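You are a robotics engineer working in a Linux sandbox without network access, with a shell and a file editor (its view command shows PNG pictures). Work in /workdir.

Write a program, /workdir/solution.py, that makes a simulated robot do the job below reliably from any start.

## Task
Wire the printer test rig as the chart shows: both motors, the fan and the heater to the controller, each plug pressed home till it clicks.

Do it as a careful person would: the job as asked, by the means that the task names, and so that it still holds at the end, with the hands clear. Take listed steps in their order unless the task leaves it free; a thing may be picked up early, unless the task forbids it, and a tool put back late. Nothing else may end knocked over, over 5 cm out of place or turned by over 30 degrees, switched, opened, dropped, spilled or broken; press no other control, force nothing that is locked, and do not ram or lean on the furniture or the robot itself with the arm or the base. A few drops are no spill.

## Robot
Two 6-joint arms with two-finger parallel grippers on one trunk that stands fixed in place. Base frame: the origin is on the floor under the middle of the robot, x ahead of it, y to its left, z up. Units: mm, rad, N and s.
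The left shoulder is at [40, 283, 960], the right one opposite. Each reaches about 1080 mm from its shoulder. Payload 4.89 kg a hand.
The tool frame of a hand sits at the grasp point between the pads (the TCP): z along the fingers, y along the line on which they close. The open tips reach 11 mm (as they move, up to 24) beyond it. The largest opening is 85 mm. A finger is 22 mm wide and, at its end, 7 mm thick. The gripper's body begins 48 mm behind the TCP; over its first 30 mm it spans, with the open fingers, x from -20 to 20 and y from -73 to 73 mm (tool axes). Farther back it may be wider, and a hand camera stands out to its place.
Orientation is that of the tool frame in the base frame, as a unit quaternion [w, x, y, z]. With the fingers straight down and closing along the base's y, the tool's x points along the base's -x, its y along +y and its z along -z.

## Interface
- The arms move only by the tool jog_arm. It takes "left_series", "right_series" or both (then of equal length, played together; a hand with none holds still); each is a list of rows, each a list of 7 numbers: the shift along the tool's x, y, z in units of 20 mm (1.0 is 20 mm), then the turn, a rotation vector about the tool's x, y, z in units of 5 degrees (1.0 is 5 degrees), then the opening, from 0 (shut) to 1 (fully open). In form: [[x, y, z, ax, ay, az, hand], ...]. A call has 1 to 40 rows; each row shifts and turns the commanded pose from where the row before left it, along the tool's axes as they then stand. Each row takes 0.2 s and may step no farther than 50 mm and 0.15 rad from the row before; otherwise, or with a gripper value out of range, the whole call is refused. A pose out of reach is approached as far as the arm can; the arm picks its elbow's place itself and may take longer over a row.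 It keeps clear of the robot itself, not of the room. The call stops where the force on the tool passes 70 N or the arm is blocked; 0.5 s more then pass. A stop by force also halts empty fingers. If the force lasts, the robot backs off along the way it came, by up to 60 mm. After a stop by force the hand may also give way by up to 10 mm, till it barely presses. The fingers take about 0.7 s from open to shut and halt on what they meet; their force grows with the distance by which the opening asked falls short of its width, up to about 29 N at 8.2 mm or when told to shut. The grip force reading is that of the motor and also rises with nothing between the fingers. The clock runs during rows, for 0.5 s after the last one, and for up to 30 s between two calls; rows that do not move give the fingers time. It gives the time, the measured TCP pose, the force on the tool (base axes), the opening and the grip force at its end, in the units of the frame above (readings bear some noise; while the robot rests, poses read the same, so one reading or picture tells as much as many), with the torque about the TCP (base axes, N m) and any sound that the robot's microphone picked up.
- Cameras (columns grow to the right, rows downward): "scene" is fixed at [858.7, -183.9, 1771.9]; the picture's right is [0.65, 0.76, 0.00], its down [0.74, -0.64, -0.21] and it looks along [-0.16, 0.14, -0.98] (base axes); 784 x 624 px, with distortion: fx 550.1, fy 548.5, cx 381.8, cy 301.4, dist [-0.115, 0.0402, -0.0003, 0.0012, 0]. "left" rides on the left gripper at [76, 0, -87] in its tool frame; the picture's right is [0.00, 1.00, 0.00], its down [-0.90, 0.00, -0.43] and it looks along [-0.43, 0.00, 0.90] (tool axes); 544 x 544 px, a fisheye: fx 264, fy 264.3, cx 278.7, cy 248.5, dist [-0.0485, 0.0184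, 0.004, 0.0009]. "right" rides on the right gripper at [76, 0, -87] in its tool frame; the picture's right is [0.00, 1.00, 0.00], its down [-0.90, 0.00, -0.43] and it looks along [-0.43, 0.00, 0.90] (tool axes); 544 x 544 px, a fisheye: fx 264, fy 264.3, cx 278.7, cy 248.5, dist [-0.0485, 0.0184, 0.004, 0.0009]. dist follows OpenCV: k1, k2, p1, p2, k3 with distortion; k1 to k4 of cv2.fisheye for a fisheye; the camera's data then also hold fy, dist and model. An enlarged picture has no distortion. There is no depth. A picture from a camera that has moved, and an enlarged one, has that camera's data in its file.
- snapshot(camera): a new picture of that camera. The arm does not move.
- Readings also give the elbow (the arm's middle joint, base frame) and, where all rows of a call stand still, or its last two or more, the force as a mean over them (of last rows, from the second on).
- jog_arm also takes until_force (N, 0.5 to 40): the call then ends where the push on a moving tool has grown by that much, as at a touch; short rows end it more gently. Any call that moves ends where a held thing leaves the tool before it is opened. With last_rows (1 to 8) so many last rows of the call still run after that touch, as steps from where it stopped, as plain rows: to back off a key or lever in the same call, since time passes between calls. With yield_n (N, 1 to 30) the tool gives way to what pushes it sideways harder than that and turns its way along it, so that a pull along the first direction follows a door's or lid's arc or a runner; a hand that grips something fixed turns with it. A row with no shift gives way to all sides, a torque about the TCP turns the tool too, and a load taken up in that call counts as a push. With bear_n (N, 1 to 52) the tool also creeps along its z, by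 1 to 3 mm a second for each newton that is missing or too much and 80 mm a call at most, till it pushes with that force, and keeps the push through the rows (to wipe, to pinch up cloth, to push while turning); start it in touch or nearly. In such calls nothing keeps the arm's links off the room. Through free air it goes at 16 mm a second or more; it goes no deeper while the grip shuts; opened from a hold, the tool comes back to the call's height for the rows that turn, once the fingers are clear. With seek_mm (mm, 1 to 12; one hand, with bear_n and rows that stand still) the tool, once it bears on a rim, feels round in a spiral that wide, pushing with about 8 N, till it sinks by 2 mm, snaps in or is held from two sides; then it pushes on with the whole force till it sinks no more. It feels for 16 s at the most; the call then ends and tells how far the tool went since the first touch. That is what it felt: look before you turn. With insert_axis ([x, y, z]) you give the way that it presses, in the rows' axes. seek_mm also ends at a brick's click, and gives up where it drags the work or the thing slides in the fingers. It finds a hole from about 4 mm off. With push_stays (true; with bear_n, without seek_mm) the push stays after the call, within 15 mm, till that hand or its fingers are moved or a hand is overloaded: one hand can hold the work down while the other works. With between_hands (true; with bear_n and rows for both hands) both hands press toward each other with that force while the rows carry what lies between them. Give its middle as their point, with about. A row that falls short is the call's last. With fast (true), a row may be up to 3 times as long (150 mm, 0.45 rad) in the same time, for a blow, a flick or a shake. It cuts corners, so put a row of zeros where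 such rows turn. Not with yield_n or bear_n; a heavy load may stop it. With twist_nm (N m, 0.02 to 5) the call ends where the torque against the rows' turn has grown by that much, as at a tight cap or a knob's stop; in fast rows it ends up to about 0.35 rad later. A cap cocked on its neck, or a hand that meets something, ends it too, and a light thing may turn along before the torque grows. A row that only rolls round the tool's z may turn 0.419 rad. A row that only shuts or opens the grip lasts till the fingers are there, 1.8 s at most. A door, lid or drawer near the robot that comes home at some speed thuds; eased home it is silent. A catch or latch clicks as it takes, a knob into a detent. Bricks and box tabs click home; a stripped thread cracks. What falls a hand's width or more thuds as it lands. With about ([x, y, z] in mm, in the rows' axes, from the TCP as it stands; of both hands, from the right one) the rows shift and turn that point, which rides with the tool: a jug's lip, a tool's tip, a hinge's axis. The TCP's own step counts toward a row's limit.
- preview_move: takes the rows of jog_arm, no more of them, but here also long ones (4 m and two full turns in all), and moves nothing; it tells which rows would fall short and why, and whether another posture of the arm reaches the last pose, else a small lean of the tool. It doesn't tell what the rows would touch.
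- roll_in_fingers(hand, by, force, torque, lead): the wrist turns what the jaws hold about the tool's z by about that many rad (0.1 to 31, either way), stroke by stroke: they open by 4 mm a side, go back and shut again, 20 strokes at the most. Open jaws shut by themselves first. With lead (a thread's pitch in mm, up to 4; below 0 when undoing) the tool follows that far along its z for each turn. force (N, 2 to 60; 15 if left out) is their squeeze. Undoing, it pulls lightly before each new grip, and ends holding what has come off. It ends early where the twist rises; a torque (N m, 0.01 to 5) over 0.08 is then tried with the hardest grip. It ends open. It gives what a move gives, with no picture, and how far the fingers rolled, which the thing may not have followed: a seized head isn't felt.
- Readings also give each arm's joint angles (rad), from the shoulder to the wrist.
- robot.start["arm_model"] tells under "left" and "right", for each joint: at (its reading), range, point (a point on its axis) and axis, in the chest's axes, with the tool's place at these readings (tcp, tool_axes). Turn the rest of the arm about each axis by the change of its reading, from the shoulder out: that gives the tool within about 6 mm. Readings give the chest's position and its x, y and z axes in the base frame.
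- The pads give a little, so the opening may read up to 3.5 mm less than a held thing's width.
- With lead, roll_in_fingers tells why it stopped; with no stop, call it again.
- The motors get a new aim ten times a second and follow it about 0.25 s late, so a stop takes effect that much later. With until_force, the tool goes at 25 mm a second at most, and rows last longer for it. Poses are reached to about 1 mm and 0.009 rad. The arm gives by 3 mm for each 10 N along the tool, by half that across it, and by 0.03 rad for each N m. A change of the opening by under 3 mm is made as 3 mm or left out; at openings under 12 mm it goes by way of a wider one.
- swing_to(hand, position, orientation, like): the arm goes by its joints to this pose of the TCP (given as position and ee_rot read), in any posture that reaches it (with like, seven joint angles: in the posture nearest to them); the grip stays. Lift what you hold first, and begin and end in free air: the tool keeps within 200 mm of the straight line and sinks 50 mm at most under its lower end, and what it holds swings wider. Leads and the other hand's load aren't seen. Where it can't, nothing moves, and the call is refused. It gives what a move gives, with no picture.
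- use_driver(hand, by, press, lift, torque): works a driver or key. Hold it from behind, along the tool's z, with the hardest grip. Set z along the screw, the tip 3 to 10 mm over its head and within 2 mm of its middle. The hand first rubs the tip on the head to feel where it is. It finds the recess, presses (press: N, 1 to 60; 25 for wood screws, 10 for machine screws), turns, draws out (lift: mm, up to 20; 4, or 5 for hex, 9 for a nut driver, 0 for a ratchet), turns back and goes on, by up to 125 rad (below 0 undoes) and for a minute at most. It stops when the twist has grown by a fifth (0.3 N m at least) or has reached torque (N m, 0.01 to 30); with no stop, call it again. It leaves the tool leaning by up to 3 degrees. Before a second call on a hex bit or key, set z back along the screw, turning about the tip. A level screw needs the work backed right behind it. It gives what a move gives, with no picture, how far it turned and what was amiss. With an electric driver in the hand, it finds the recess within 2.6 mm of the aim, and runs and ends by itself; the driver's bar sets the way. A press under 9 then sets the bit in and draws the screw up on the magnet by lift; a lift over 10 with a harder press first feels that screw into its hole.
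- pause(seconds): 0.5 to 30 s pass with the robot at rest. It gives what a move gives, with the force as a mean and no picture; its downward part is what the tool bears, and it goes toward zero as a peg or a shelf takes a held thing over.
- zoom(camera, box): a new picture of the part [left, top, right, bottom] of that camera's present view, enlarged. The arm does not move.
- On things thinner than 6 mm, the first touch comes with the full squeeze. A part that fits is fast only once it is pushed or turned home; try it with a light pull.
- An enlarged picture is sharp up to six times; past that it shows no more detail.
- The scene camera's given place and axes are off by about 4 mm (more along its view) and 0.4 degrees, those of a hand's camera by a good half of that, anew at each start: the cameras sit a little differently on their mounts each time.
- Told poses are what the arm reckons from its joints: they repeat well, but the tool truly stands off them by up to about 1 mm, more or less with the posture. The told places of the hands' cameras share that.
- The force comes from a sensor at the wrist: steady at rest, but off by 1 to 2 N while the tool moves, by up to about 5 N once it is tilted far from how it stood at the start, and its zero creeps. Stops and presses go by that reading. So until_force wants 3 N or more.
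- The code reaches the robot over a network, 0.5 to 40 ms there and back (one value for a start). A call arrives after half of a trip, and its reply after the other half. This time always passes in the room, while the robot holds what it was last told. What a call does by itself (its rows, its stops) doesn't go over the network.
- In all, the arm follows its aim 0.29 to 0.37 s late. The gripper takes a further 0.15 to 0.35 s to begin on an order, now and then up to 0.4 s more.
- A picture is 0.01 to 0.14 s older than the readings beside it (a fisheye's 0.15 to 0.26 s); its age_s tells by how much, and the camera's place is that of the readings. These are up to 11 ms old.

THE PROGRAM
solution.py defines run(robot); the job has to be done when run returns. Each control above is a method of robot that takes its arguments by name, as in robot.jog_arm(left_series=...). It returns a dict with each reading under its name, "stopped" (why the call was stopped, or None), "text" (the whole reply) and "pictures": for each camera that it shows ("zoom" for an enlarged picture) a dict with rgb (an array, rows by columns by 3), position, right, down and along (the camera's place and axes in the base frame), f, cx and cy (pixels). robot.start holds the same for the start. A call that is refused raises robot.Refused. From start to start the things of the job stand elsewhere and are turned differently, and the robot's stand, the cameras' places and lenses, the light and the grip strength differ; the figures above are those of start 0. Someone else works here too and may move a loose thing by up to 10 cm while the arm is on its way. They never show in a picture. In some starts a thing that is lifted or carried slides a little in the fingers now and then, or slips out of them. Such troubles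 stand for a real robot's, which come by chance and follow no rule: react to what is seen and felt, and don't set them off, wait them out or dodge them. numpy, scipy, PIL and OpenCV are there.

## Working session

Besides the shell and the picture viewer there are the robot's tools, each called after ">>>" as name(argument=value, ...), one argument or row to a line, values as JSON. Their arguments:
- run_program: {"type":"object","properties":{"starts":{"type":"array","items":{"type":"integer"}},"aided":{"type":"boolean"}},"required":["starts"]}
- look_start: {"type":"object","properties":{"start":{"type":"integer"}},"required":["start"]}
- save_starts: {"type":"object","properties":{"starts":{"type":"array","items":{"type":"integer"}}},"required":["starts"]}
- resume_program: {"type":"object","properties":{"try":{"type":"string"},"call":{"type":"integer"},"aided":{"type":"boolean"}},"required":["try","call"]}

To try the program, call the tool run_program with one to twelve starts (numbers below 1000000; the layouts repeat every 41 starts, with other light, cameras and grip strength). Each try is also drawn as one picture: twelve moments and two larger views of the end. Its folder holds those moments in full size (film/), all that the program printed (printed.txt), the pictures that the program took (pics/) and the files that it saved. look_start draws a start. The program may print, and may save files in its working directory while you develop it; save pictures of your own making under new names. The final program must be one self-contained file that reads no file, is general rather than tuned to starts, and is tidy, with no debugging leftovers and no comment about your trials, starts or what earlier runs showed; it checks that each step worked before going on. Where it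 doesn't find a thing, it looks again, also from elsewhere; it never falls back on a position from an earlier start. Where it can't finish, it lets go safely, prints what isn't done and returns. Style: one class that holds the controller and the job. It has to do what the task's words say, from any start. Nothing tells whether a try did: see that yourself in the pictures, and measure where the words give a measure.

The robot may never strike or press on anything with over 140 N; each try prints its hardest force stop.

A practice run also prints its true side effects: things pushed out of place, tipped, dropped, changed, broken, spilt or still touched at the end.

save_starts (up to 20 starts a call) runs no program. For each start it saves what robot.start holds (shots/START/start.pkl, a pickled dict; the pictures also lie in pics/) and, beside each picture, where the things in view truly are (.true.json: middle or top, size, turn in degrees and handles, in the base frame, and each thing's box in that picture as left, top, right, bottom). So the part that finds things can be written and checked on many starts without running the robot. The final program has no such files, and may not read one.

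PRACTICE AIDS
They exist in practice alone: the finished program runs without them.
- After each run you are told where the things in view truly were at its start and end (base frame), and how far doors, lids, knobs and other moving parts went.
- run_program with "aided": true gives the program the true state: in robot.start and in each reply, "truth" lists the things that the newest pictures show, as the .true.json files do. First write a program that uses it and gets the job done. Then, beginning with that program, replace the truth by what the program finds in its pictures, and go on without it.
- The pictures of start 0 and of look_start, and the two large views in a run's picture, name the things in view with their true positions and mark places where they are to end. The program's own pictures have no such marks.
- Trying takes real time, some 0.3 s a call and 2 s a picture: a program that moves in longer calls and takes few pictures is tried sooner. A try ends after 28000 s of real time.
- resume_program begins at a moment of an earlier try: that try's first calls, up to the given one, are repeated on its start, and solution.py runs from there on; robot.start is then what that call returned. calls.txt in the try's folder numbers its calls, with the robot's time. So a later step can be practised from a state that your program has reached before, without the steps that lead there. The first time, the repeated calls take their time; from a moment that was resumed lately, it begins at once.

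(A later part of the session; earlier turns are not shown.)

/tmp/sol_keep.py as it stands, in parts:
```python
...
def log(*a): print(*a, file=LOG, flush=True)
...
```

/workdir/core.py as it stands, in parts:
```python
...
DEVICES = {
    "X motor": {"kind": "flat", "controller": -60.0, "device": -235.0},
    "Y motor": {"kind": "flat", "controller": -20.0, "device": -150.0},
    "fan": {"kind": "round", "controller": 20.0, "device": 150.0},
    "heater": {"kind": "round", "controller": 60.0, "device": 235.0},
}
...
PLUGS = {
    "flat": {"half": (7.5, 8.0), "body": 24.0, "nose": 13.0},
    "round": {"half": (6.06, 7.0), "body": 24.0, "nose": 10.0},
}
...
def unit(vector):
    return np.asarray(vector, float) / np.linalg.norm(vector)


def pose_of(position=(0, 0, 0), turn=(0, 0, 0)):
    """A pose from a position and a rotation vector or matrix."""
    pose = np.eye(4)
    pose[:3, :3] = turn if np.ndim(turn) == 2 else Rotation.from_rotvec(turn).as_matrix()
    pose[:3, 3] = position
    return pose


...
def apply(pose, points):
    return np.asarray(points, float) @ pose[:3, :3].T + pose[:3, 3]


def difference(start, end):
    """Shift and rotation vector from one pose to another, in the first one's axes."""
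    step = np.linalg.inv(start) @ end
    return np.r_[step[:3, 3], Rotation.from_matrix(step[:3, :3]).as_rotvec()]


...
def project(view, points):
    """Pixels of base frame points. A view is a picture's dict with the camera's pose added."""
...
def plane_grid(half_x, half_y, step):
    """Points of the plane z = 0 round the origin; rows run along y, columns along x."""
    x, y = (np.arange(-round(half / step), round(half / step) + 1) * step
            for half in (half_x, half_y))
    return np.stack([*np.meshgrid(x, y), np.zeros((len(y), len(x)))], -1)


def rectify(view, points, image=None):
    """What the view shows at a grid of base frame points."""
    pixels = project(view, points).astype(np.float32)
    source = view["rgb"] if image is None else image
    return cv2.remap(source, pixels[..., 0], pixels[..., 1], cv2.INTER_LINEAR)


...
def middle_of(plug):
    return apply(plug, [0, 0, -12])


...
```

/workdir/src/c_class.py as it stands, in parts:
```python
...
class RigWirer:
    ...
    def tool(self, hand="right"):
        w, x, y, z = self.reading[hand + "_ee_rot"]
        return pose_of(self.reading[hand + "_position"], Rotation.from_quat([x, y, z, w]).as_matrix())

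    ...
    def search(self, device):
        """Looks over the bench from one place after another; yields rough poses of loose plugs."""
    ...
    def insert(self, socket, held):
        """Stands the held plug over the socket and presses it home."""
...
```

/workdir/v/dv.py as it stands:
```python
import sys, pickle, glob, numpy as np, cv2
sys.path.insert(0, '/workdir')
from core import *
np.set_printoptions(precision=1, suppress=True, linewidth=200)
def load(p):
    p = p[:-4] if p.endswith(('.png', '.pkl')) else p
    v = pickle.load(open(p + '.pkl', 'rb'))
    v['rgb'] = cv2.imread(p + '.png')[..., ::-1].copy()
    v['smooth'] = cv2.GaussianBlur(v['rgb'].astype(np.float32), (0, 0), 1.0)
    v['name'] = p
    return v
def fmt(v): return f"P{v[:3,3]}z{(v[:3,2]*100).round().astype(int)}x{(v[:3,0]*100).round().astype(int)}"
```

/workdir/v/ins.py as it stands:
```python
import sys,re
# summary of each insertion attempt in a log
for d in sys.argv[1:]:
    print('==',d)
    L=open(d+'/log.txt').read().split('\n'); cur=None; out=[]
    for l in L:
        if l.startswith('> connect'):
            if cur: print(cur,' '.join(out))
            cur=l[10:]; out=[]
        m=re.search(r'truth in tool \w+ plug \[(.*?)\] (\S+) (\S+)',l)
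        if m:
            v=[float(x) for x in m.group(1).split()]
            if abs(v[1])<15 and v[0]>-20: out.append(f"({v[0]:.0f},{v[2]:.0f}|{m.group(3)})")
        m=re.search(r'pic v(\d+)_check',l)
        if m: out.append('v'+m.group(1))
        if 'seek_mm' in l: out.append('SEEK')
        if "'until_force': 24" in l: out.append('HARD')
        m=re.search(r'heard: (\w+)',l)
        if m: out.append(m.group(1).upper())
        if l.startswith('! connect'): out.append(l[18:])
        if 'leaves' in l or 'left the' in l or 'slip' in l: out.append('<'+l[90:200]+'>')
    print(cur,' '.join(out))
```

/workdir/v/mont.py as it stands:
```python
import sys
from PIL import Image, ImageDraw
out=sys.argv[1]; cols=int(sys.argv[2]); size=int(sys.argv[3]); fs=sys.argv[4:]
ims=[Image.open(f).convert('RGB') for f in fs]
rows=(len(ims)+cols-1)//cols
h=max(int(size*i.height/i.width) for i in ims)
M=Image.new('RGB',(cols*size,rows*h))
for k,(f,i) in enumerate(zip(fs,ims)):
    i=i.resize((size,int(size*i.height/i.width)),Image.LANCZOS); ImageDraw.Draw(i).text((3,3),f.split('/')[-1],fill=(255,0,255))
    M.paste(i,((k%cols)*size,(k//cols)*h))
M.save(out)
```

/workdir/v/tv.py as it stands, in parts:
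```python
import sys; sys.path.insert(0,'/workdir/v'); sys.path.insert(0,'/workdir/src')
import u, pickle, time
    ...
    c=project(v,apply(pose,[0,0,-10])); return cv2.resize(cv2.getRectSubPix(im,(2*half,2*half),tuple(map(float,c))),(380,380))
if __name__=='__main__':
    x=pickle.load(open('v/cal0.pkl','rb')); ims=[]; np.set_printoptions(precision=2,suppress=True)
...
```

View /tmp/m.png

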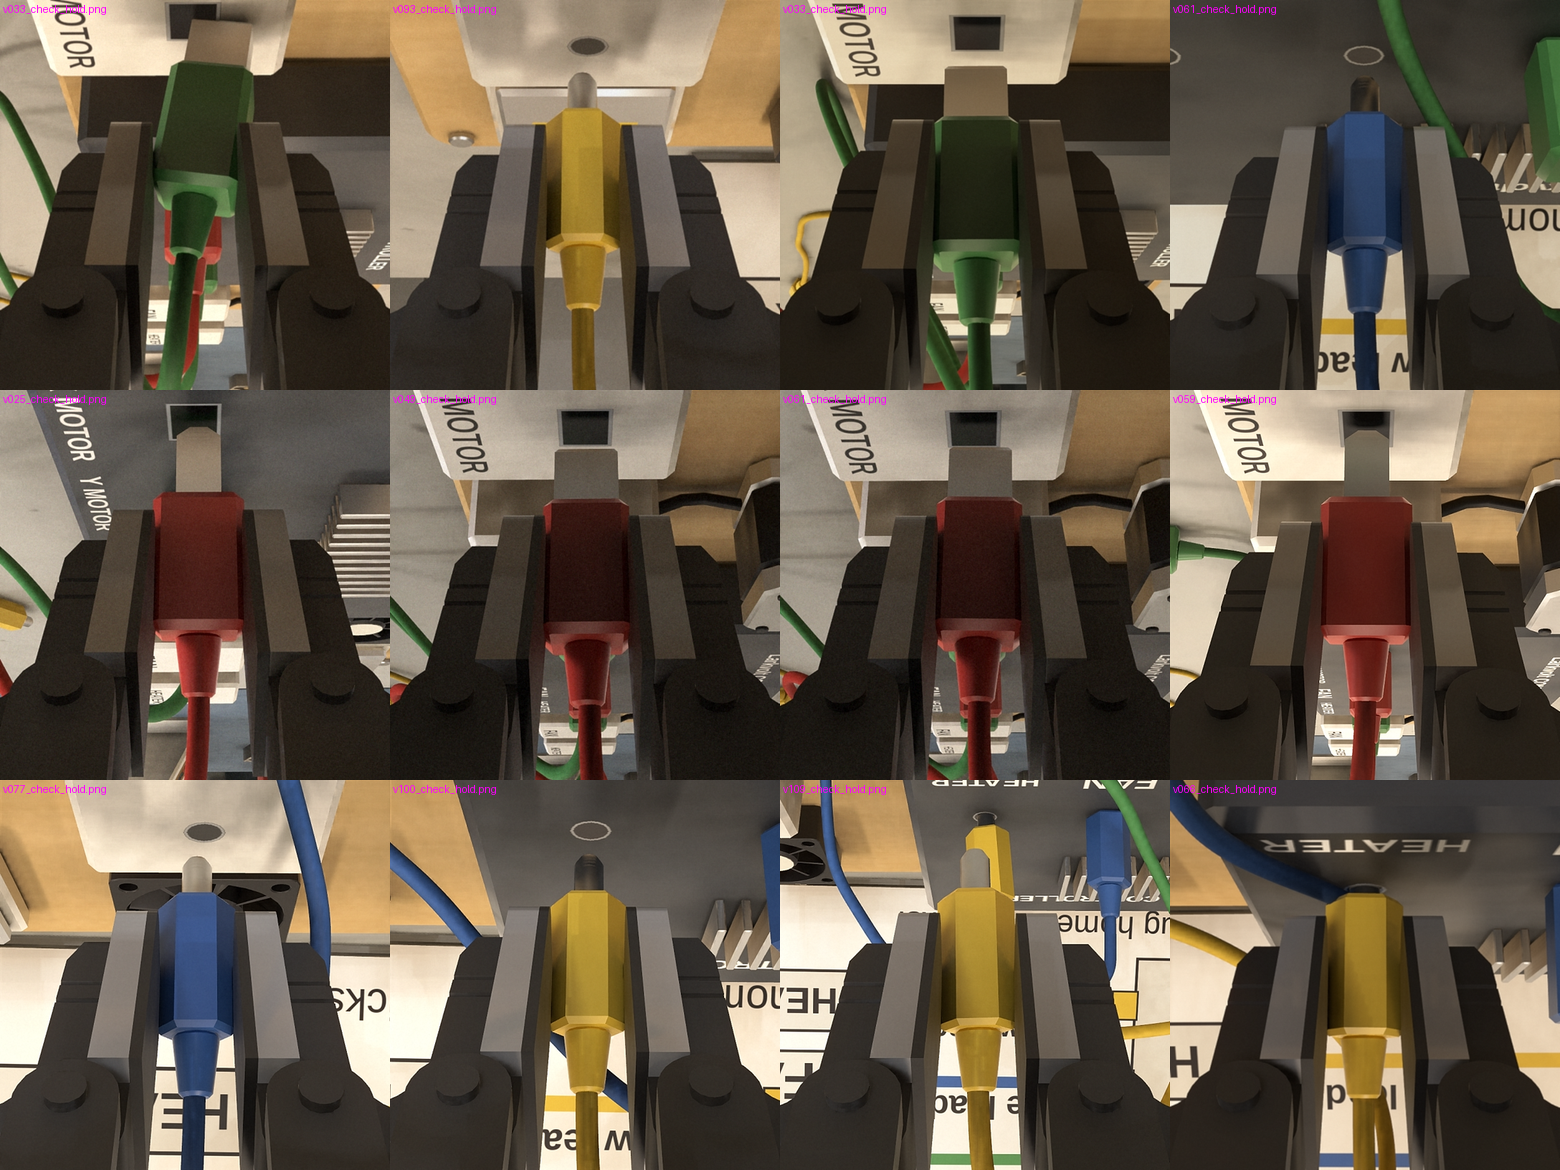

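```bash
cd /workdir/runs && sed -n '/> connect .Y motor,device. #99/,/> connect .Y motor,device. #137/p' 012_start15/log.txt | grep -v "^    [0-9]" | cut -c1-130 | head -32; sed -n '/> connect .X motor,device. #208/,/> connect .fan/p' 012_start15/log.txt | cut -c1-330; grep -B3 -A1 thud 012_start15/log.txt | cut -c1-200;  grep -B8 "take Setback" 012_start{2,5}/log.txt | cut -c1-170; python3 ../v/mont.py /tmp/m.png 4 390 012_start15/d/v029*.png 012_start15/d/v03[01]*.png 012_start2/d/v02[7-9]*.png  012_start2/d/v03[01]*.png 012_start1/d/v059*.png 012_start1/d/v06[45]*.png 012_start1/d/v067*.png
```

```text
> connect [Y motor,device] #99
    pic v029_connect
> measure Y motor P[539.2 -20.8 747.7]z[-26 -97   0]x[  0   0 100] #102
    pic v030_measure
    pic v031_measure
< fit_plug [P[539.1 -18.8 748.1]z[-20 -98   0]x[  0   0 100],0.61]
< fit_plug [P[536.6 -18.3 745. ]z[-30 -95 -12]x[  2 -13  99],0.70]
< fit_plug [P[536.6 -18.3 745. ]z[-30 -95 -12]x[  2 -13  99],0.70]
< fit_plug [P[537.2 -18.4 745.7]z[-29 -95 -11]x[-8 -9 99],0.70]
< fit_plug [P[536.6 -18.3 744.9]z[-30 -95 -12]x[  2 -14  99],0.70]
< fit_plug [P[536.6 -18.3 744.9]z[-30 -95 -12]x[  2 -14  99],0.70]
< fit_plug [P[537.2 -18.4 745.7]z[-29 -95 -12]x[ -8 -10  99],0.70]
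< fit_plug [P[536.4 -20.7 745.7]z[-29 -95  -9]x[-8 -7 99],0.69]
< fit_plug [P[535.8 -20.6 745.1]z[-31 -95  -9]x[  4 -10  99],0.68]
< fit_plug [P[536.4 -20.7 745.7]z[-29 -95  -9]x[-8 -7 99],0.69]
< measure P[537.2 -18.4 745.7]z[-29 -95 -11]x[-8 -9 99]
> plan_grasp Y motor P[537.2 -18.4 745.7]z[-29 -95 -11]x[-8 -9 99] [Y motor,device] #108
    pic v032_connect
> measure Y motor P[536.7 -19.4 747.7]z[-22 -98   0]x[  0   0 100] #111
    pic v033_measure
    pic v034_measure
< fit_plug [P[538.6 -16.9 748.2]z[-19 -98   0]x[  0   0 100],0.80]
< measure P[538.6 -16.9 748.2]z[-19 -98   0]x[  0   0 100]
> plan_grasp Y motor P[538.6 -16.9 748.2]z[-19 -98   0]x[  0   0 100] [Y motor,device] #117
    pic v035_connect
> measure Y motor P[536.7 -16.4 747.7]z[-22 -98   0]x[  0   0 100] #120
    pic v036_measure
    pic v037_measure
< fit_plug [P[538.  -17.1 747.6]z[-19 -98   1]x[  0   1 100],0.97]
< measure P[538.  -17.1 747.6]z[-19 -98   1]x[  0   1 100]
> plan_grasp Y motor P[538.  -17.1 747.6]z[-19 -98   1]x[  0   1 100] [Y motor,device] #126
    pic v038_connect
> connect [X motor,device] #208
    209 t324.5 P[ 399.7  -24.1 1000.8]z[   0    0 -100]x[  -1 -100    0] F [-0.6  0.3 -0.4] w 29.7 
    pic v061_connect
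> measure X motor P[396.2 105.4 747.7]z[-30 -95   0]x[  0   0 100] #211
    212 t327.9 P[418.1 178.  858.1]z[ -6 -17 -98]x[-29 -94  18] F [-0.4 -0.8  0.1] w 29.7 
    pic v062_measure
    215 t333.0 P[327.9 121.9 848.8]z[ 49 -36 -79]x[ 55 -58  61] F [ 0.   0.8 -0.2] w 29.7  right hand out of reach, approached as far as the arm can: row 17 (row 17: the arm would meet the other arm; s
! measure Setback('the arm did not get through: None')
! connect Setback('the arm did not get through: None')
    216 t334.4 P[327.9 121.9 848.8]z[ 49 -36 -79]x[ 54 -58  61] F [0.2 0.7 0.2] w 29.7 
    217 t335.4 P[327.9 122.3 909.3]z[ 49 -36 -79]x[ 55 -58  60] F [ 0.1  1.1 -0.3] w 29.7 
> connect [fan,controller] #217
    405 t653.3 P[696.7  54.3 830.4]z[  1  67 -74]x[  2 -74 -67] F [0.1 0.5 0.5] w 30.4 
    406 t654.3 P[696.4  55.4 888.9]z[  1  67 -74]x[  2 -74 -67] F [0.2 0.8 0.1] w 30.4 
> connect [heater,device] #406
    407 t656.3 P[818.4 -44.9 997.8]z[ 16   8 -98]x[   0 -100   -8] F [-0.3  0.4  0.5] w 30.4  heard: thud
    pic v112_connect
012_start2/log.txt-< fit_plug [P[533.7 -38.5 755.4]z[-85 -25  47]x[46 10 88],0.78]
012_start2/log.txt-< measure P[531.7 -39.1 749. ]z[-96 -29  -4]x[ -2  -5 100]
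012_start2/log.txt-> plan_grasp X motor P[531.7 -39.1 749. ]z[-96 -29  -4]x[ -2  -5 100] [X motor,device] #188
012_start2/log.txt-< plan_grasp [P[560.5 -31.1 766.8]z[-77 -21 -60]x[-57 -20  80],P[ 3.7  0.  34.6]z[57  0 82]x[ 82   0 -57]]
012_start2/log.txt-> take X motor P[531.7 -39.1 749. ]z[-96 -29  -4]x[ -2  -5 100] [P[560.5 -31.1 766.8]z[-77 -21 -60]x[-57 -20  80],P[ 3.7  0.  34.6]z[57  0 82]x[ 82   0
012_start2/log.txt-    189 t304.1 P[560.6 -31.  797.3]z[-77 -21 -60]x[-57 -20  80] F [ 0.5 -1.  -1.7] w 30.8 
012_start2/log.txt-    pic v054_take
012_start2/log.txt-< fit_plug [P[528.7 -41.3 748.8]z[-93 -36  -4]x[ -2  -5 100],0.19]
012_start2/log.txt:! take Setback('the plug has been moved')
--
012_start5/log.txt-< measure P[ 743.2 -205.2  746.8]z[ 80 -59   0]x[  0   0 100]
012_start5/log.txt-> plan_grasp fan P[ 743.2 -205.2  746.8]z[ 80 -59   0]x[  0   0 100] [fan,controller] #237
012_start5/log.txt-< plan_grasp [P[ 718.7 -187.1  765. ]z[ 66 -49 -57]x[ 46 -34  82],P[ 2.6  0.  35.4]z[57  0 82]x[ 82   0 -57]]
012_start5/log.txt-> take fan P[ 743.2 -205.2  746.8]z[ 80 -59   0]x[  0   0 100] [P[ 718.7 -187.1  765. ]z[ 66 -49 -57]x[ 46 -34  82],P[ 2.6  0.  35.4]z[57  0 82]x[ 82  
012_start5/log.txt-    238 t363.3 P[ 719.2 -187.   794.5]z[ 66 -49 -57]x[ 46 -34  82] F [-1.5 -3.2 -1. ] w 30.1 
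012_start5/log.txt-    pic v066_take
012_start5/log.txt-      truth in tool blue plug [-29.1   7.3  43.3] -126.0 90 [730.0, -204.0, 746.0]
012_start5/log.txt-< fit_plug [P[ 743.2 -205.2  746.8]z[ 80 -59   0]x[  0   0 100],0.00]
012_start5/log.txt:! take Setback('the plug has been moved')
```

View /tmp/m.png

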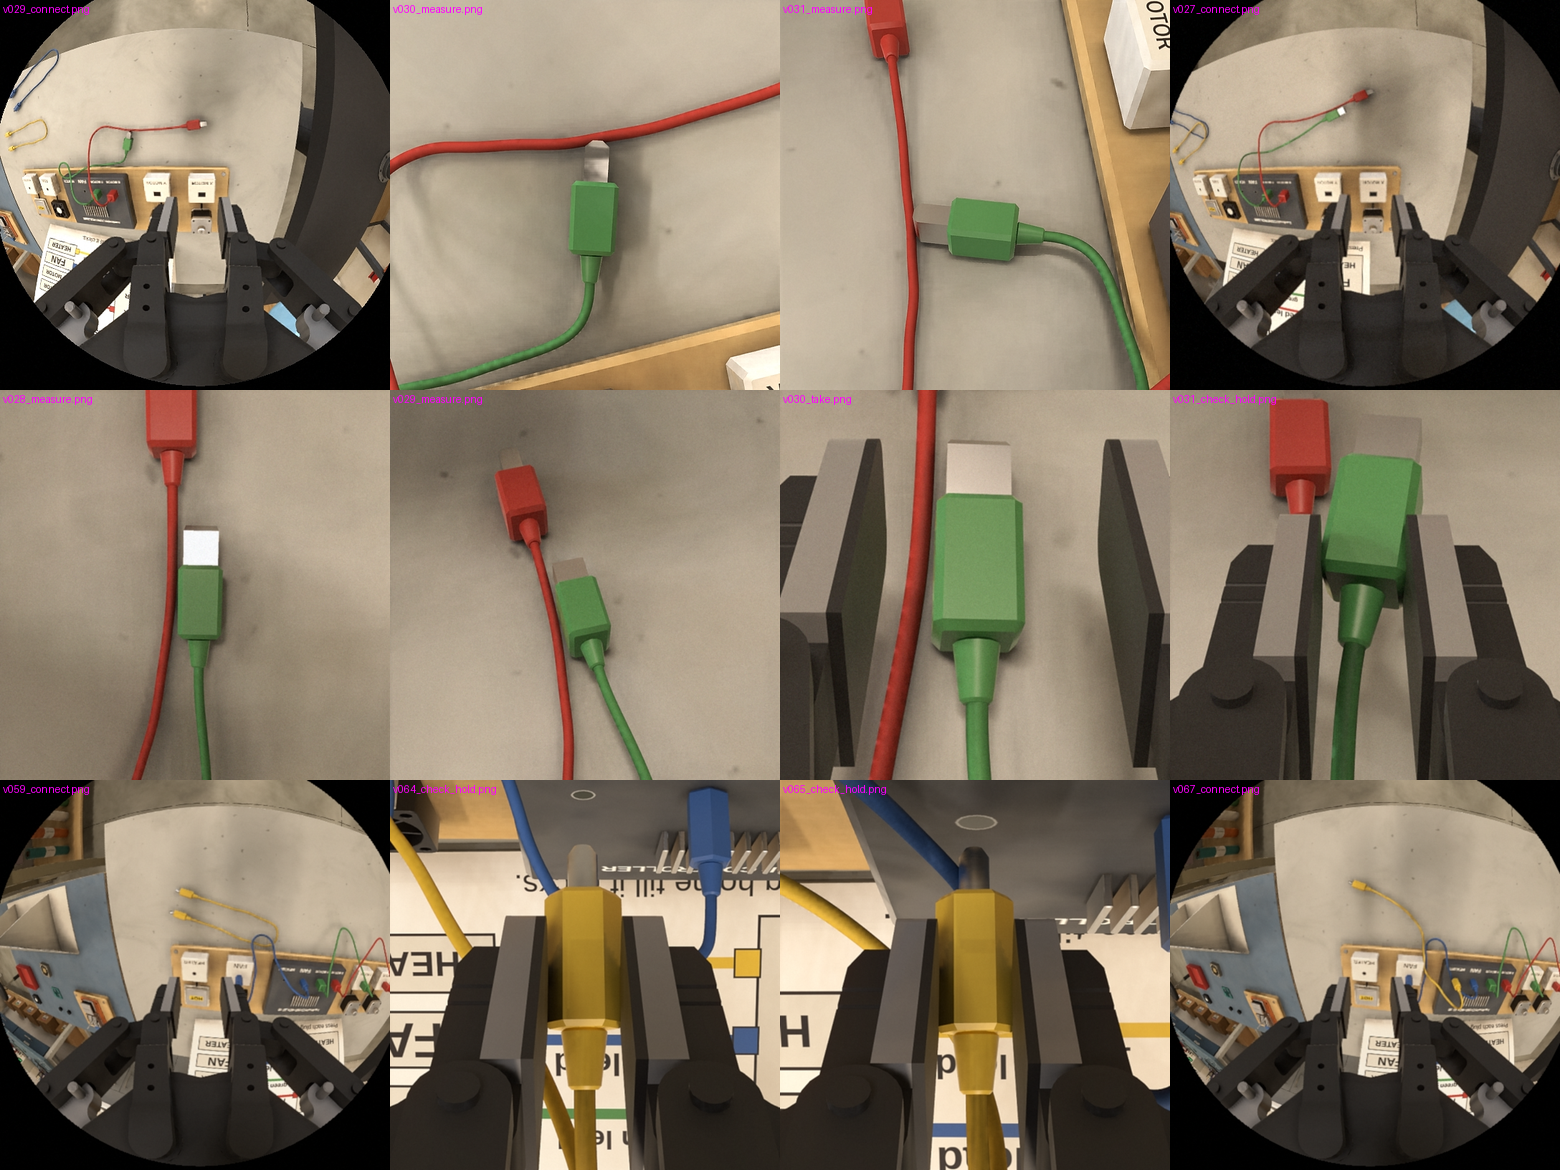

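```bash
cd /workdir
cat > /tmp/held.py <<'E'
import sys; sys.path.insert(0,'/workdir/v')
from dv import *
from scipy.optimize import minimize

def top_edges(kind, roll):
    """Short pieces (start, end) of the edges that a plug shows from above, rolled by an angle."""
    back = -PLUGS[kind]["body"]
    arc = [(2.7 * np.cos(a), 2.7 * np.sin(a), back - 9.6) for a in np.linspace(-1.2, 1.2, 6)]
    lines = [arc] + [[(0, side * 3.6, back - 2.5), (0, side * 2.7, back - 9.6)] for side in (-1, 1)]
    if kind == "flat":
        (high, wide), (nose_high, nose_wide) = ((8, 7.5), (4, 5.75)) if roll else ((7.5, 8), (5.75, 4))
        inner, low = wide - 1.5, high - 1.5
        lines += [[(x, -inner, z), (x, inner, z)] for x, z in ((low, 0), (high, -1.5), (high, back + 1.5), (low, back))]
        lines += [[(1.75, -5, 13), (1.75, 5, 13)] if roll else [(nose_high, -1.75, 13), (nose_high, 1.75, 13)]]
        for side in (-1, 1):
            lines += [[(high, side * inner, -2), (high, side * inner, back + 2)],
                      [(low, side * wide, -2), (low, side * wide, back + 2)],
                      [(nose_high, side * nose_wide, 1.5), (nose_high, side * nose_wide, 11)]]
    else:
        corners = [(np.cos(a), np.sin(a)) for a in roll + np.radians(np.arange(-150, 151, 60)) if np.cos(a) > -0.2]
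        lines += [[(r * x, r * y, z) for x, y in corners] for r, z in ((7, 0), (7, back + 1.5), (5.5, back))]
        lines += [[(7 * x, 7 * y, -1), (7 * x, 7 * y, back + 2)] for x, y in corners]
        lines += [[(0, -2.75, 4), *((0, 2.75 * np.sin(a), 7.25 + 2.75 * np.cos(a)) for a in np.linspace(-1.57, 1.57, 7)), (0, 2.75, 4)]]
    pieces = []
    for line in lines:
        for start, end in zip(line, line[1:]):
            points = np.linspace(start, end, 2 + int(np.linalg.norm(np.subtract(end, start)) / 1.5))
            pieces += zip(points, points[1:])
    return np.array(pieces)

def fit_held(view, kind, guess, dbg=False):
    light = np.log(view["rgb"].astype(np.float32) + 12)
    def slopes(sigma):
        sm = cv2.GaussianBlur(light, (0, 0), sigma)
        gy, gx = np.gradient(sm, axis=(0, 1))
        return np.stack([(gx * gx).sum(2), (gx * gy).sum(2), (gy * gy).sum(2)], -1) * sigma ** 2
    centre = guess @ pose_of((0, 0, -12))
    ray = unit(apply(np.linalg.inv(centre), view["pose"][:3, 3]))
    axes = np.array([ray, (0, 1, 0), np.cross(ray, (0, 1, 0))])
    def poses(values):
        values = np.atleast_2d(values)
        P = np.tile(np.eye(4), (len(values), 1, 1))
        P[:, :3, :3] = Rotation.from_rotvec(np.radians(np.c_[values[:, 4], values[:, 3], 0 * values[:, 3]])).as_matrix()
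        P[:, :3, 3] = values[:, :3] @ axes
        return centre @ P @ pose_of((0, 0, 12))
    def scores(values, pieces, field):
        P = poses(values)
        ends = project(view, np.einsum("nij,kej->nkei", P[:, :3, :3], pieces) + P[:, None, None, :3, 3])
        mid, d = ends.mean(2).astype(np.float32), ends[:, :, 1] - ends[:, :, 0]
        T = cv2.remap(field, mid[..., 0], mid[..., 1], cv2.INTER_LINEAR)
        across = np.sqrt(np.maximum(T[..., 0] * d[..., 1] ** 2 - 2 * T[..., 1] * d[..., 0] * d[..., 1] + T[..., 2] * d[..., 0] ** 2, 0) / (d ** 2).sum(-1))
        return (across / (across + 0.1)).mean(1)
    coarse, fine = slopes(2.0), slopes(1.2)
    grid = np.array(list(itertools.product(range(-6, 7, 3), (-0.5, 0, 0.5), np.arange(-10, 10.1, 0.5), range(-18, 19, 6), (0,))), float)
    fits = []
    for roll in (0, np.pi / 2) if kind == "flat" else np.radians((0, 15, 30, 45)):
        pieces = top_edges(kind, roll)
        s = scores(grid, pieces, coarse)
        for k in np.argsort(-s)[:3]:
            v = grid[k]
            for field, size in ((coarse, 1), (fine, 0.4)):
                r = minimize(lambda v: -scores(v, pieces, field)[0], v, method="Nelder-Mead", options=dict(initial_simplex=np.vstack([v, v + size * np.diag([2, .3, .4, 3, 1.5])]), xatol=0.1, fatol=1e-4))
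                v = r.x
            fits.append((-r.fun, roll, v))
    fits.sort(key=lambda f: -f[0])
    s, roll, v = fits[0]
    other = max(f[0] for f in fits if f[1] != roll)
    return poses(v)[0], roll, s, other, v

def guess_of(run):
    """view name -> held pose logged"""
    import re
    G = {}; cur = None
    for l in open(run + '/log.txt'):
        m = re.match(r'> check_hold (.*?) P\[(.*?)\]z\[(.*?)\]', l)
        if m:
            p = [float(x) for x in m.group(2).split()]; z = [float(x) for x in m.group(3).split()]
            s = np.radians(5 * round(np.degrees(np.arctan2(z[0], z[2])) / 5))
            cur = (m.group(1), pose_of(p, (0, s, 0)))
        m = re.search(r'pic (v\d+_check_hold)', l)
        if m: G[m.group(1)] = cur
    return G
def draw(v, pose, pieces):
    im = cv2.resize(v['rgb'][..., ::-1], None, fx=2, fy=2, interpolation=cv2.INTER_CUBIC)
    im = (255 * (im / 255.) ** 0.7).astype(np.uint8)
    for a, b in project(v, apply(pose, pieces)):
        c = (a + b) / 2 * 2 + .5
        cv2.circle(im, tuple((c * 16).astype(int)), 20, (255, 0, 255), -1, cv2.LINE_AA, 4)
    return im
if __name__ == '__main__':
    import time
    ims = []
    for spec in sys.argv[1:]:
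        run, n = spec.split(':'); run = '/workdir/runs/' + run
        name = f'v{int(n):03d}_check_hold'; dev, held = guess_of(run)[name]
        v = load(f'{run}/d/{name}'); kind = DEVICES[dev]['kind']; t = time.time()
        pose, roll, s, other, val = fit_held(v, kind, v['tool'] @ held)
        print(spec, kind, f'roll {np.degrees(roll):.0f} s {s:.3f} o {other:.3f}', val, f'tilt {np.degrees(np.arccos(abs(pose[2,2]))):.1f}', f'{time.time()-t:.1f}s')
        im = draw(v, pose, top_edges(kind, roll)); h, w = im.shape[:2]
        ims.append(im[:, w // 2 - 200:w // 2 + 200])
    cv2.imwrite('/tmp/m.png', np.hstack(ims))
E
python3 /tmp/held.py 012_start6:25 012_start6:49 012_start15:77 012_start2:93
```

```text
012_start6:25 flat roll 0 s 0.640 o 0.516 [-1.8  0.3  0.4  7.   0.2] tilt 6.8 0.6s
012_start6:49 flat roll 90 s 0.634 o 0.545 [-0.6  0.2 -0.8 -0.7  0.1] tilt 0.6 0.5s
012_start15:77 round roll 0 s 0.601 o 0.505 [-0.1 -0.3 -0.7  2.   0.1] tilt 2.2 0.9s
012_start2:93 round roll 0 s 0.553 o 0.467 [-6.6 -0.3  0.4  5.8  0.2] tilt 5.5 0.9s
```

View /tmp/m.png

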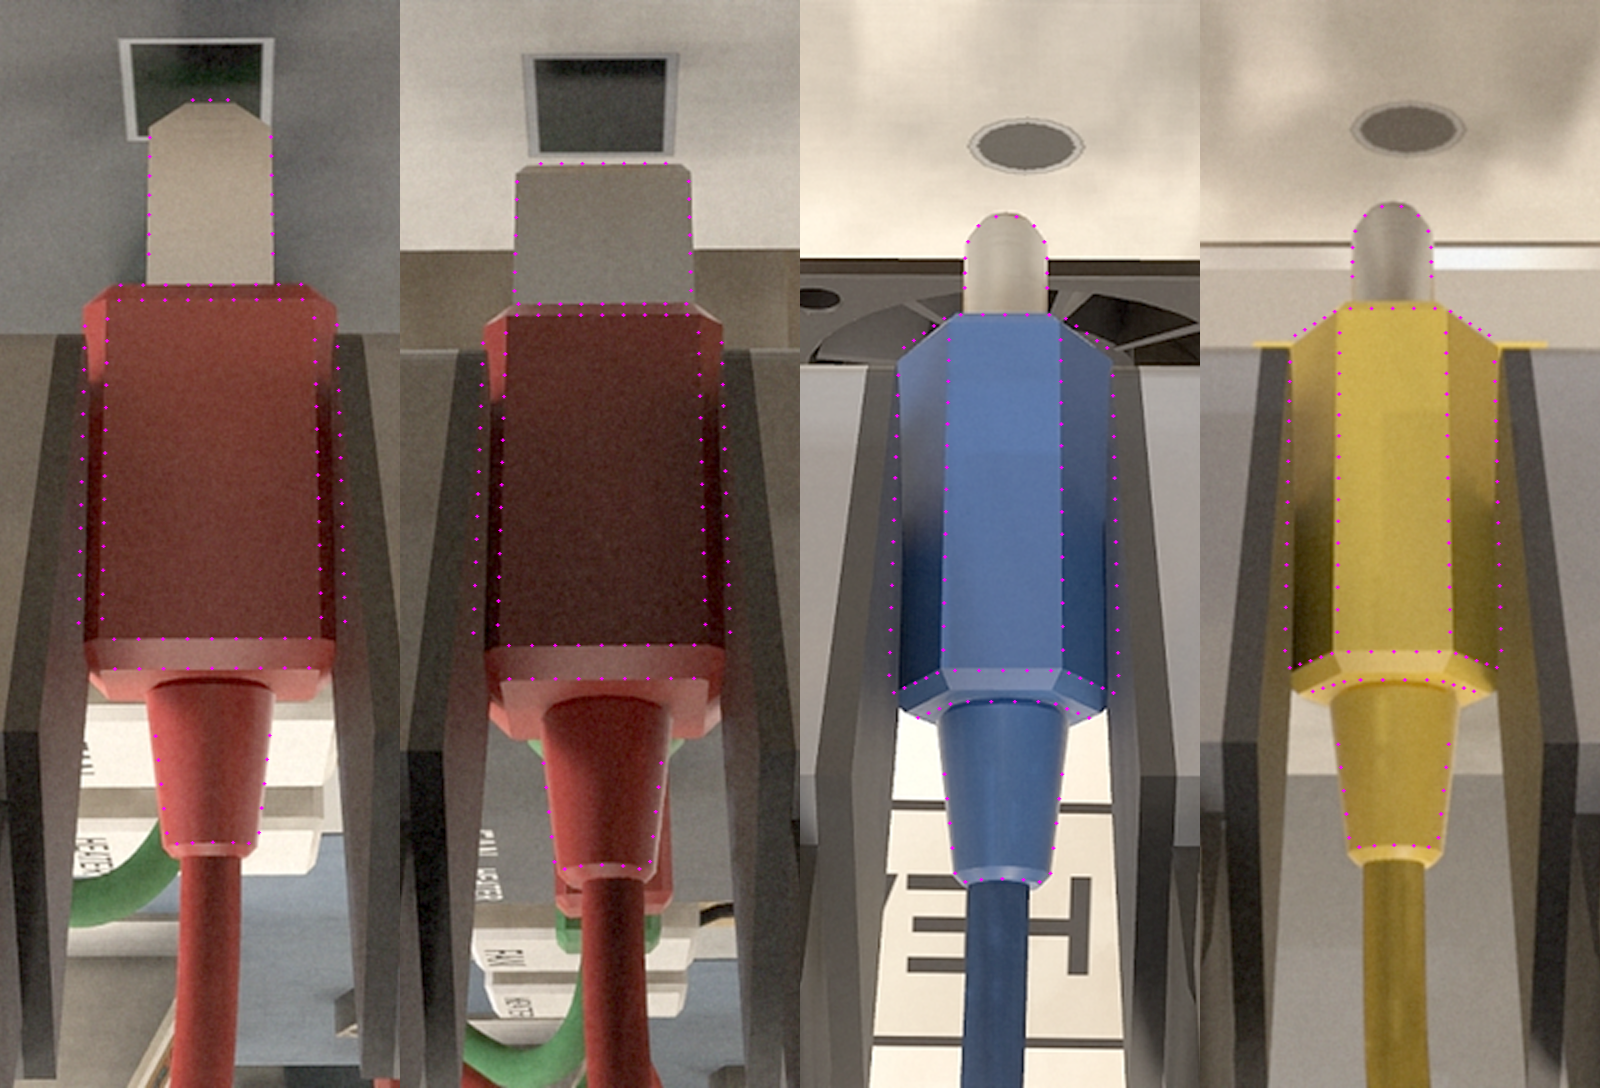

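```bash
cd /workdir && cat > /tmp/cal.py <<'E'
import sys; sys.path.insert(0,'/tmp')
from held import *
import re
def dataset():
    D=[]
    for run in sorted(glob.glob('/workdir/runs/009_start*')+glob.glob('/workdir/runs/012_start*')):
        for name,(dev,held) in guess_of(run).items():
            v=pickle.load(open(f'{run}/d/{name}.pkl','rb')); tr=pickle.load(open(f'{run}/d/{name}.truth','rb'))
            g=v['tool']@held
            c=[t for t in tr if 'plug' in t['name'] and np.linalg.norm(np.array(t['centre'])-middle_of(g))<13]
            if c: D.append(dict(path=f'{run}/d/{name}',kind=DEVICES[dev]['kind'],guess=g,held=held,truth=c[0],width=v['width']))
    return D
if __name__=='__main__':
    D=dataset(); pickle.dump(D,open('/tmp/D.pkl','wb')); print(len(D))
    # averaged edge pictures in the plug frame
    outs=[]
    for kind,wlo,whi in (('flat',15.7,17),('round',13.8,15)):
        S=[d for d in D if d['kind']==kind and wlo<d['width']<whi and d['truth']['tilt'] in (0,90) and abs(d['held'][0,2]-0.5736)<.01]
        print(kind,len(S)); acc=None
        for d in S[:70]:
            v=load(d['path']); g=d['guess'].copy()
            off=-10.5 if kind=='flat' else -12
            c=np.array(d['truth']['centre']); g[:3,3]=c-off*g[:3,2]
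            # look through a standard camera fixed to the plug
            h=PLUGS[kind]['half'][0]
            grid=plane_grid(28,12,0.05); pts=np.stack([np.full(grid.shape[:2],h),grid[...,1],grid[...,0]-10],-1)
            im=np.log(rectify(v,apply(g,pts)).astype(np.float32)+12)
            gy,gx=np.gradient(cv2.GaussianBlur(im,(0,0),2.5),axis=(0,1)); m=np.sqrt((gx**2+gy**2).sum(2)); m=m/(m+.03)
            if acc is None: acc=m.copy(); n=1; sh=[]; print('cam in plug',apply(np.linalg.inv(g),v['pose'][:3,3]))
            else:
                r=cv2.matchTemplate(m,(acc/n)[110:-110,60:-60].astype(np.float32),cv2.TM_CCOEFF_NORMED); y,x=np.unravel_index(r.argmax(),r.shape)
                sh.append((x-60,y-110)); acc+=np.roll(m,(110-y,60-x),(0,1)); n+=1
        ms=np.median(sh,0).astype(int); print(ms,np.std(sh,0)); a=np.roll(acc/n,(ms[1],ms[0]),(0,1))
        im=cv2.cvtColor((a/a.max()*255).astype(np.uint8),cv2.COLOR_GRAY2BGR)
        for z in range(-38,18,2): x=int((z+10+28)/.05); cv2.line(im,(x,0),(x,12 if z%10 else 30),(0,255,255)); 
        for z in range(-30,20,10): cv2.putText(im,str(z),(int((z+38)/.05),45),0,.5,(0,255,255))
        for y in range(-10,11,1): cv2.line(im,(0,int((y+12)/.05)),(10 if y%5 else 25,int((y+12)/.05)),(0,255,255))
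        outs.append(im)
    cv2.imwrite('/tmp/m.png',np.vstack(outs))
E
python3 /tmp/cal.py
```

```text
352
flat 62
cam in plug [132.5  -0.4 -58.4]
[-7 10] [10.2  8.4]
round 56
cam in plug [134.8  -0.6 -59.1]
[-8  4] [7.4 8.4]
```

View /tmp/m.png

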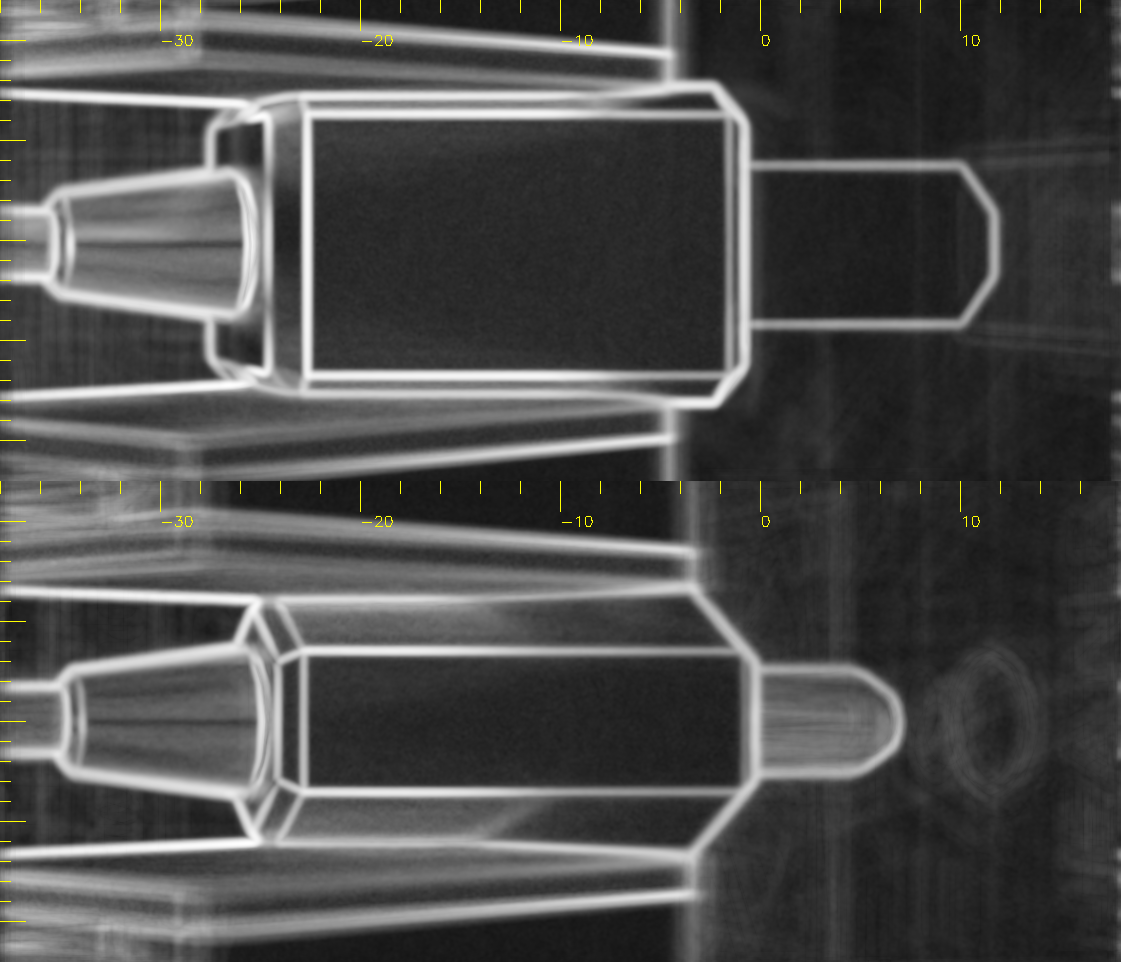

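```bash
cd /workdir && cat > /tmp/held_new.py <<'E'
def top_edges(kind, roll):
    """Short pieces (start, end) of the edges that a plug, rolled by an angle, shows from above."""
    def arc(radius, z):
        return [(radius * np.cos(a), radius * np.sin(a), z) for a in np.linspace(-1, 1, 5)]

    lines = [arc(3.9, -24.4), arc(2.8, -33.55), arc(2.2, -34.15)]
    lines += [[(0, side * 3.85, -25), (0, side * 2.8, -33.6)] for side in (-1, 1)]
    if kind == "flat":
        high, wide, nose_high, nose_wide, tip = (8, 7.5, 4, 6, (2, 5.5)) if roll else (7.5, 8, 6, 4, (5.5, 1.8))
        low, inner = high - 1.5, wide - 1.5
        lines += [[(x, -y, z), (x, y, z)] for x, y, z in
                  ((*tip, 13), (low, inner, 0), (high, inner, -1.5), (high, inner, -22.5), (low, inner, -24))]
        for side in (-1, 1):
            lines += [[(high, side * inner, -2), (high, side * inner, -22)],
                      [(-low, side * 4.5, -24), (-low, side * inner, -24)],
                      [(low, side * inner, 0), (low, side * wide, -1.5), (low, side * wide, -3.5)],
                      [(nose_high, side * nose_wide, 1.5), (nose_high, side * nose_wide, 11), (tip[0], side * tip[1], 13)]]
    else:
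        corners = [(np.cos(a), np.sin(a)) for a in roll + np.radians(np.arange(-150, 151, 60))
                   if np.cos(a) > -0.2]
        lines += [[(r * x, r * y, z) for x, y in corners] for r, z in ((6.3, 0), (7, -22.95), (6.15, -24))]
        lines += [[(7 * x, 7 * y, -1), (7 * x, 7 * y, -22 if x > 0.3 else -3)] for x, y in corners]
        tip = [(0, 2.85 * np.sin(a), 7.2 + 2.8 * np.cos(a)) for a in np.linspace(-1.57, 1.57, 7)]
        lines += [[(0, -2.85, 3.5), *tip, (0, 2.85, 3.5)]]
    pieces = []
    for line in lines:
        for start, end in zip(line, line[1:]):
            spacing = 2.5 if abs(end[2] - start[2]) > 5 else 1.0
            points = np.linspace(start, end, 2 + int(np.linalg.norm(np.subtract(end, start)) / spacing))
            pieces += zip(points, points[1:])
    return np.array(pieces)


def fit_held(view, kind, guess):
    """Fits a plug between the fingers by its edges; gives its pose, its roll and their strength.

    The values sought are shifts along the line of sight, sideways and along the plug, in mm,
    then pitch and yaw in degrees.
    """
    light = np.log(view["rgb"].astype(np.float32) + 12)
    centre = guess @ pose_of((0, 0, -12))
    sight = unit(apply(np.linalg.inv(centre), view["pose"][:3, 3]))
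    axes = np.array([sight, (0, 1, 0), np.cross(sight, (0, 1, 0))])

    def slopes(blur):
        dy, dx = np.gradient(cv2.GaussianBlur(light, (0, 0), blur) * blur, axis=(0, 1))
        return np.stack([(dx * dx).sum(2), -2 * (dx * dy).sum(2), (dy * dy).sum(2)], -1)

    def poses(values):
        moves = np.tile(np.eye(4), (len(values), 1, 1))
        moves[:, :3, :3] = Rotation.from_euler("yx", values[:, 3:], degrees=True).as_matrix()
        moves[:, :3, 3] = values[:, :3] @ axes
        return centre @ moves @ pose_of((0, 0, 12))

    def strength(values, pieces, field):
        moved = poses(values)
        ends = project(view, np.einsum("nij,kej->nkei", moved[:, :3, :3], pieces) + moved[:, None, None, :3, 3])
        middle, (u, v) = ends.mean(2).astype(np.float32), (ends[:, :, 1] - ends[:, :, 0]).T
        terms = cv2.remap(field, middle[..., 0], middle[..., 1], cv2.INTER_LINEAR).T
        across = np.sqrt(abs((terms * (v * v, u * v, u * u)).sum(0)) / (u * u + v * v))
        return (across / (across + 0.1)).mean(0) - 0.0008 * values[:, 0] ** 2

    fields, fits = (slopes(2.0), slopes(1.0)), []
    grid = np.array(list(itertools.product((-4, -2, 0, 2, 4), (-0.5, 0, 0.5), np.arange(-12, 12.1, 0.5),
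                                           range(-20, 21, 4), (0,))))
    for roll in np.radians((0, 90) if kind == "flat" else (0, 15, 30, 45)):
        pieces = top_edges(kind, roll)
        for values in grid[np.argsort(-strength(grid, pieces, fields[0]))[:3]]:
            for field, size in zip(fields, (1, 0.4)):
                simplex = values + size * np.vstack([np.zeros(5), np.diag([2, 0.3, 0.4, 3, 1.5])])
                fit = minimize(lambda v: -strength(v[None], pieces, field)[0], values, method="Nelder-Mead",
                               options={"initial_simplex": simplex, "xatol": 0.1})
                values = fit.x
            fits.append((poses(values[None])[0], roll, -fit.fun))
    return max(fits, key=lambda fit: fit[2])
E
cat > /tmp/ev.py <<'E'
import sys; sys.path.insert(0,'/workdir/v')
from dv import *
from scipy.optimize import minimize
exec(open('/tmp/held_new.py').read())
import time
from multiprocessing import Pool
D=pickle.load(open('/tmp/D.pkl','rb'))
def one(d):
    v=load(d['path']); t=time.time()
    pose,roll,s=fit_held(v,d['kind'],d['guess'])
    off=-10.5 if d['kind']=='flat' else -12
    err=d['guess'][:3,:3].T@(apply(pose,(0,0,off))-d['truth']['centre'])
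    return err, np.degrees(np.arccos(-pose[2,2])), np.degrees(roll), s, time.time()-t, np.degrees(difference(d['guess'],pose)[4])
if __name__=='__main__':
    cv2.setNumThreads(1)
    S=[d for d in D if d['truth']['centre'][2]>800 or d['truth']['tilt']>45][::int(sys.argv[1])]
    R=Pool(2).map(one,S)
    pickle.dump((S,R),open('/tmp/R.pkl','wb'))
    for k in ('flat','round'):
        I=[i for i,d in enumerate(S) if d['kind']==k]
        E=np.array([[*R[i][0],R[i][1]-S[i]['truth']['tilt'],R[i][5]] for i in I])
        print(k,len(I),'med',np.median(E,0).round(2).tolist(),'std',E.std(0).round(2).tolist(),'score',np.percentile([R[i][3] for i in I],[0,5,50]).round(2).tolist(),'t',np.mean([R[i][4] for i in I]))
        for i,e in zip(I,E):
            if abs(e[0])>2 or abs(e[3])>2.5: print('  ',S[i]['path'][14:],e,'tilt',S[i]['truth']['tilt'],'roll',R[i][2],round(R[i][3],2),S[i]['width'])
E
OMP_NUM_THREADS=1 python3 /tmp/ev.py 1
```

```text
flat 136 med [-0.13, 0.12, -0.11, 0.06, 0.2] std [0.5, 0.42, 0.43, 0.4, 1.59] score [0.44, 0.59, 0.67] t 1.0292916157666374
round 133 med [-1.18, 0.11, 0.3, 0.4, 0.66] std [0.47, 0.43, 0.46, 0.5, 0.8] score [0.39, 0.53, 0.62] t 1.7525786080754788
   012_start2/d/v091_check_hold [-2.   0.3  0.6  0.7  1.2] tilt 90 roll 0.0 0.56 14.0
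   012_start4/d/v071_check_hold [-2.1  0.1  1.   0.8  0.6] tilt 90 roll 0.0 0.59 14.1
   012_start6/d/v067_check_hold [-2.1  0.2  0.5  1.1  1.1] tilt 90 roll 0.0 0.61 14.0
```

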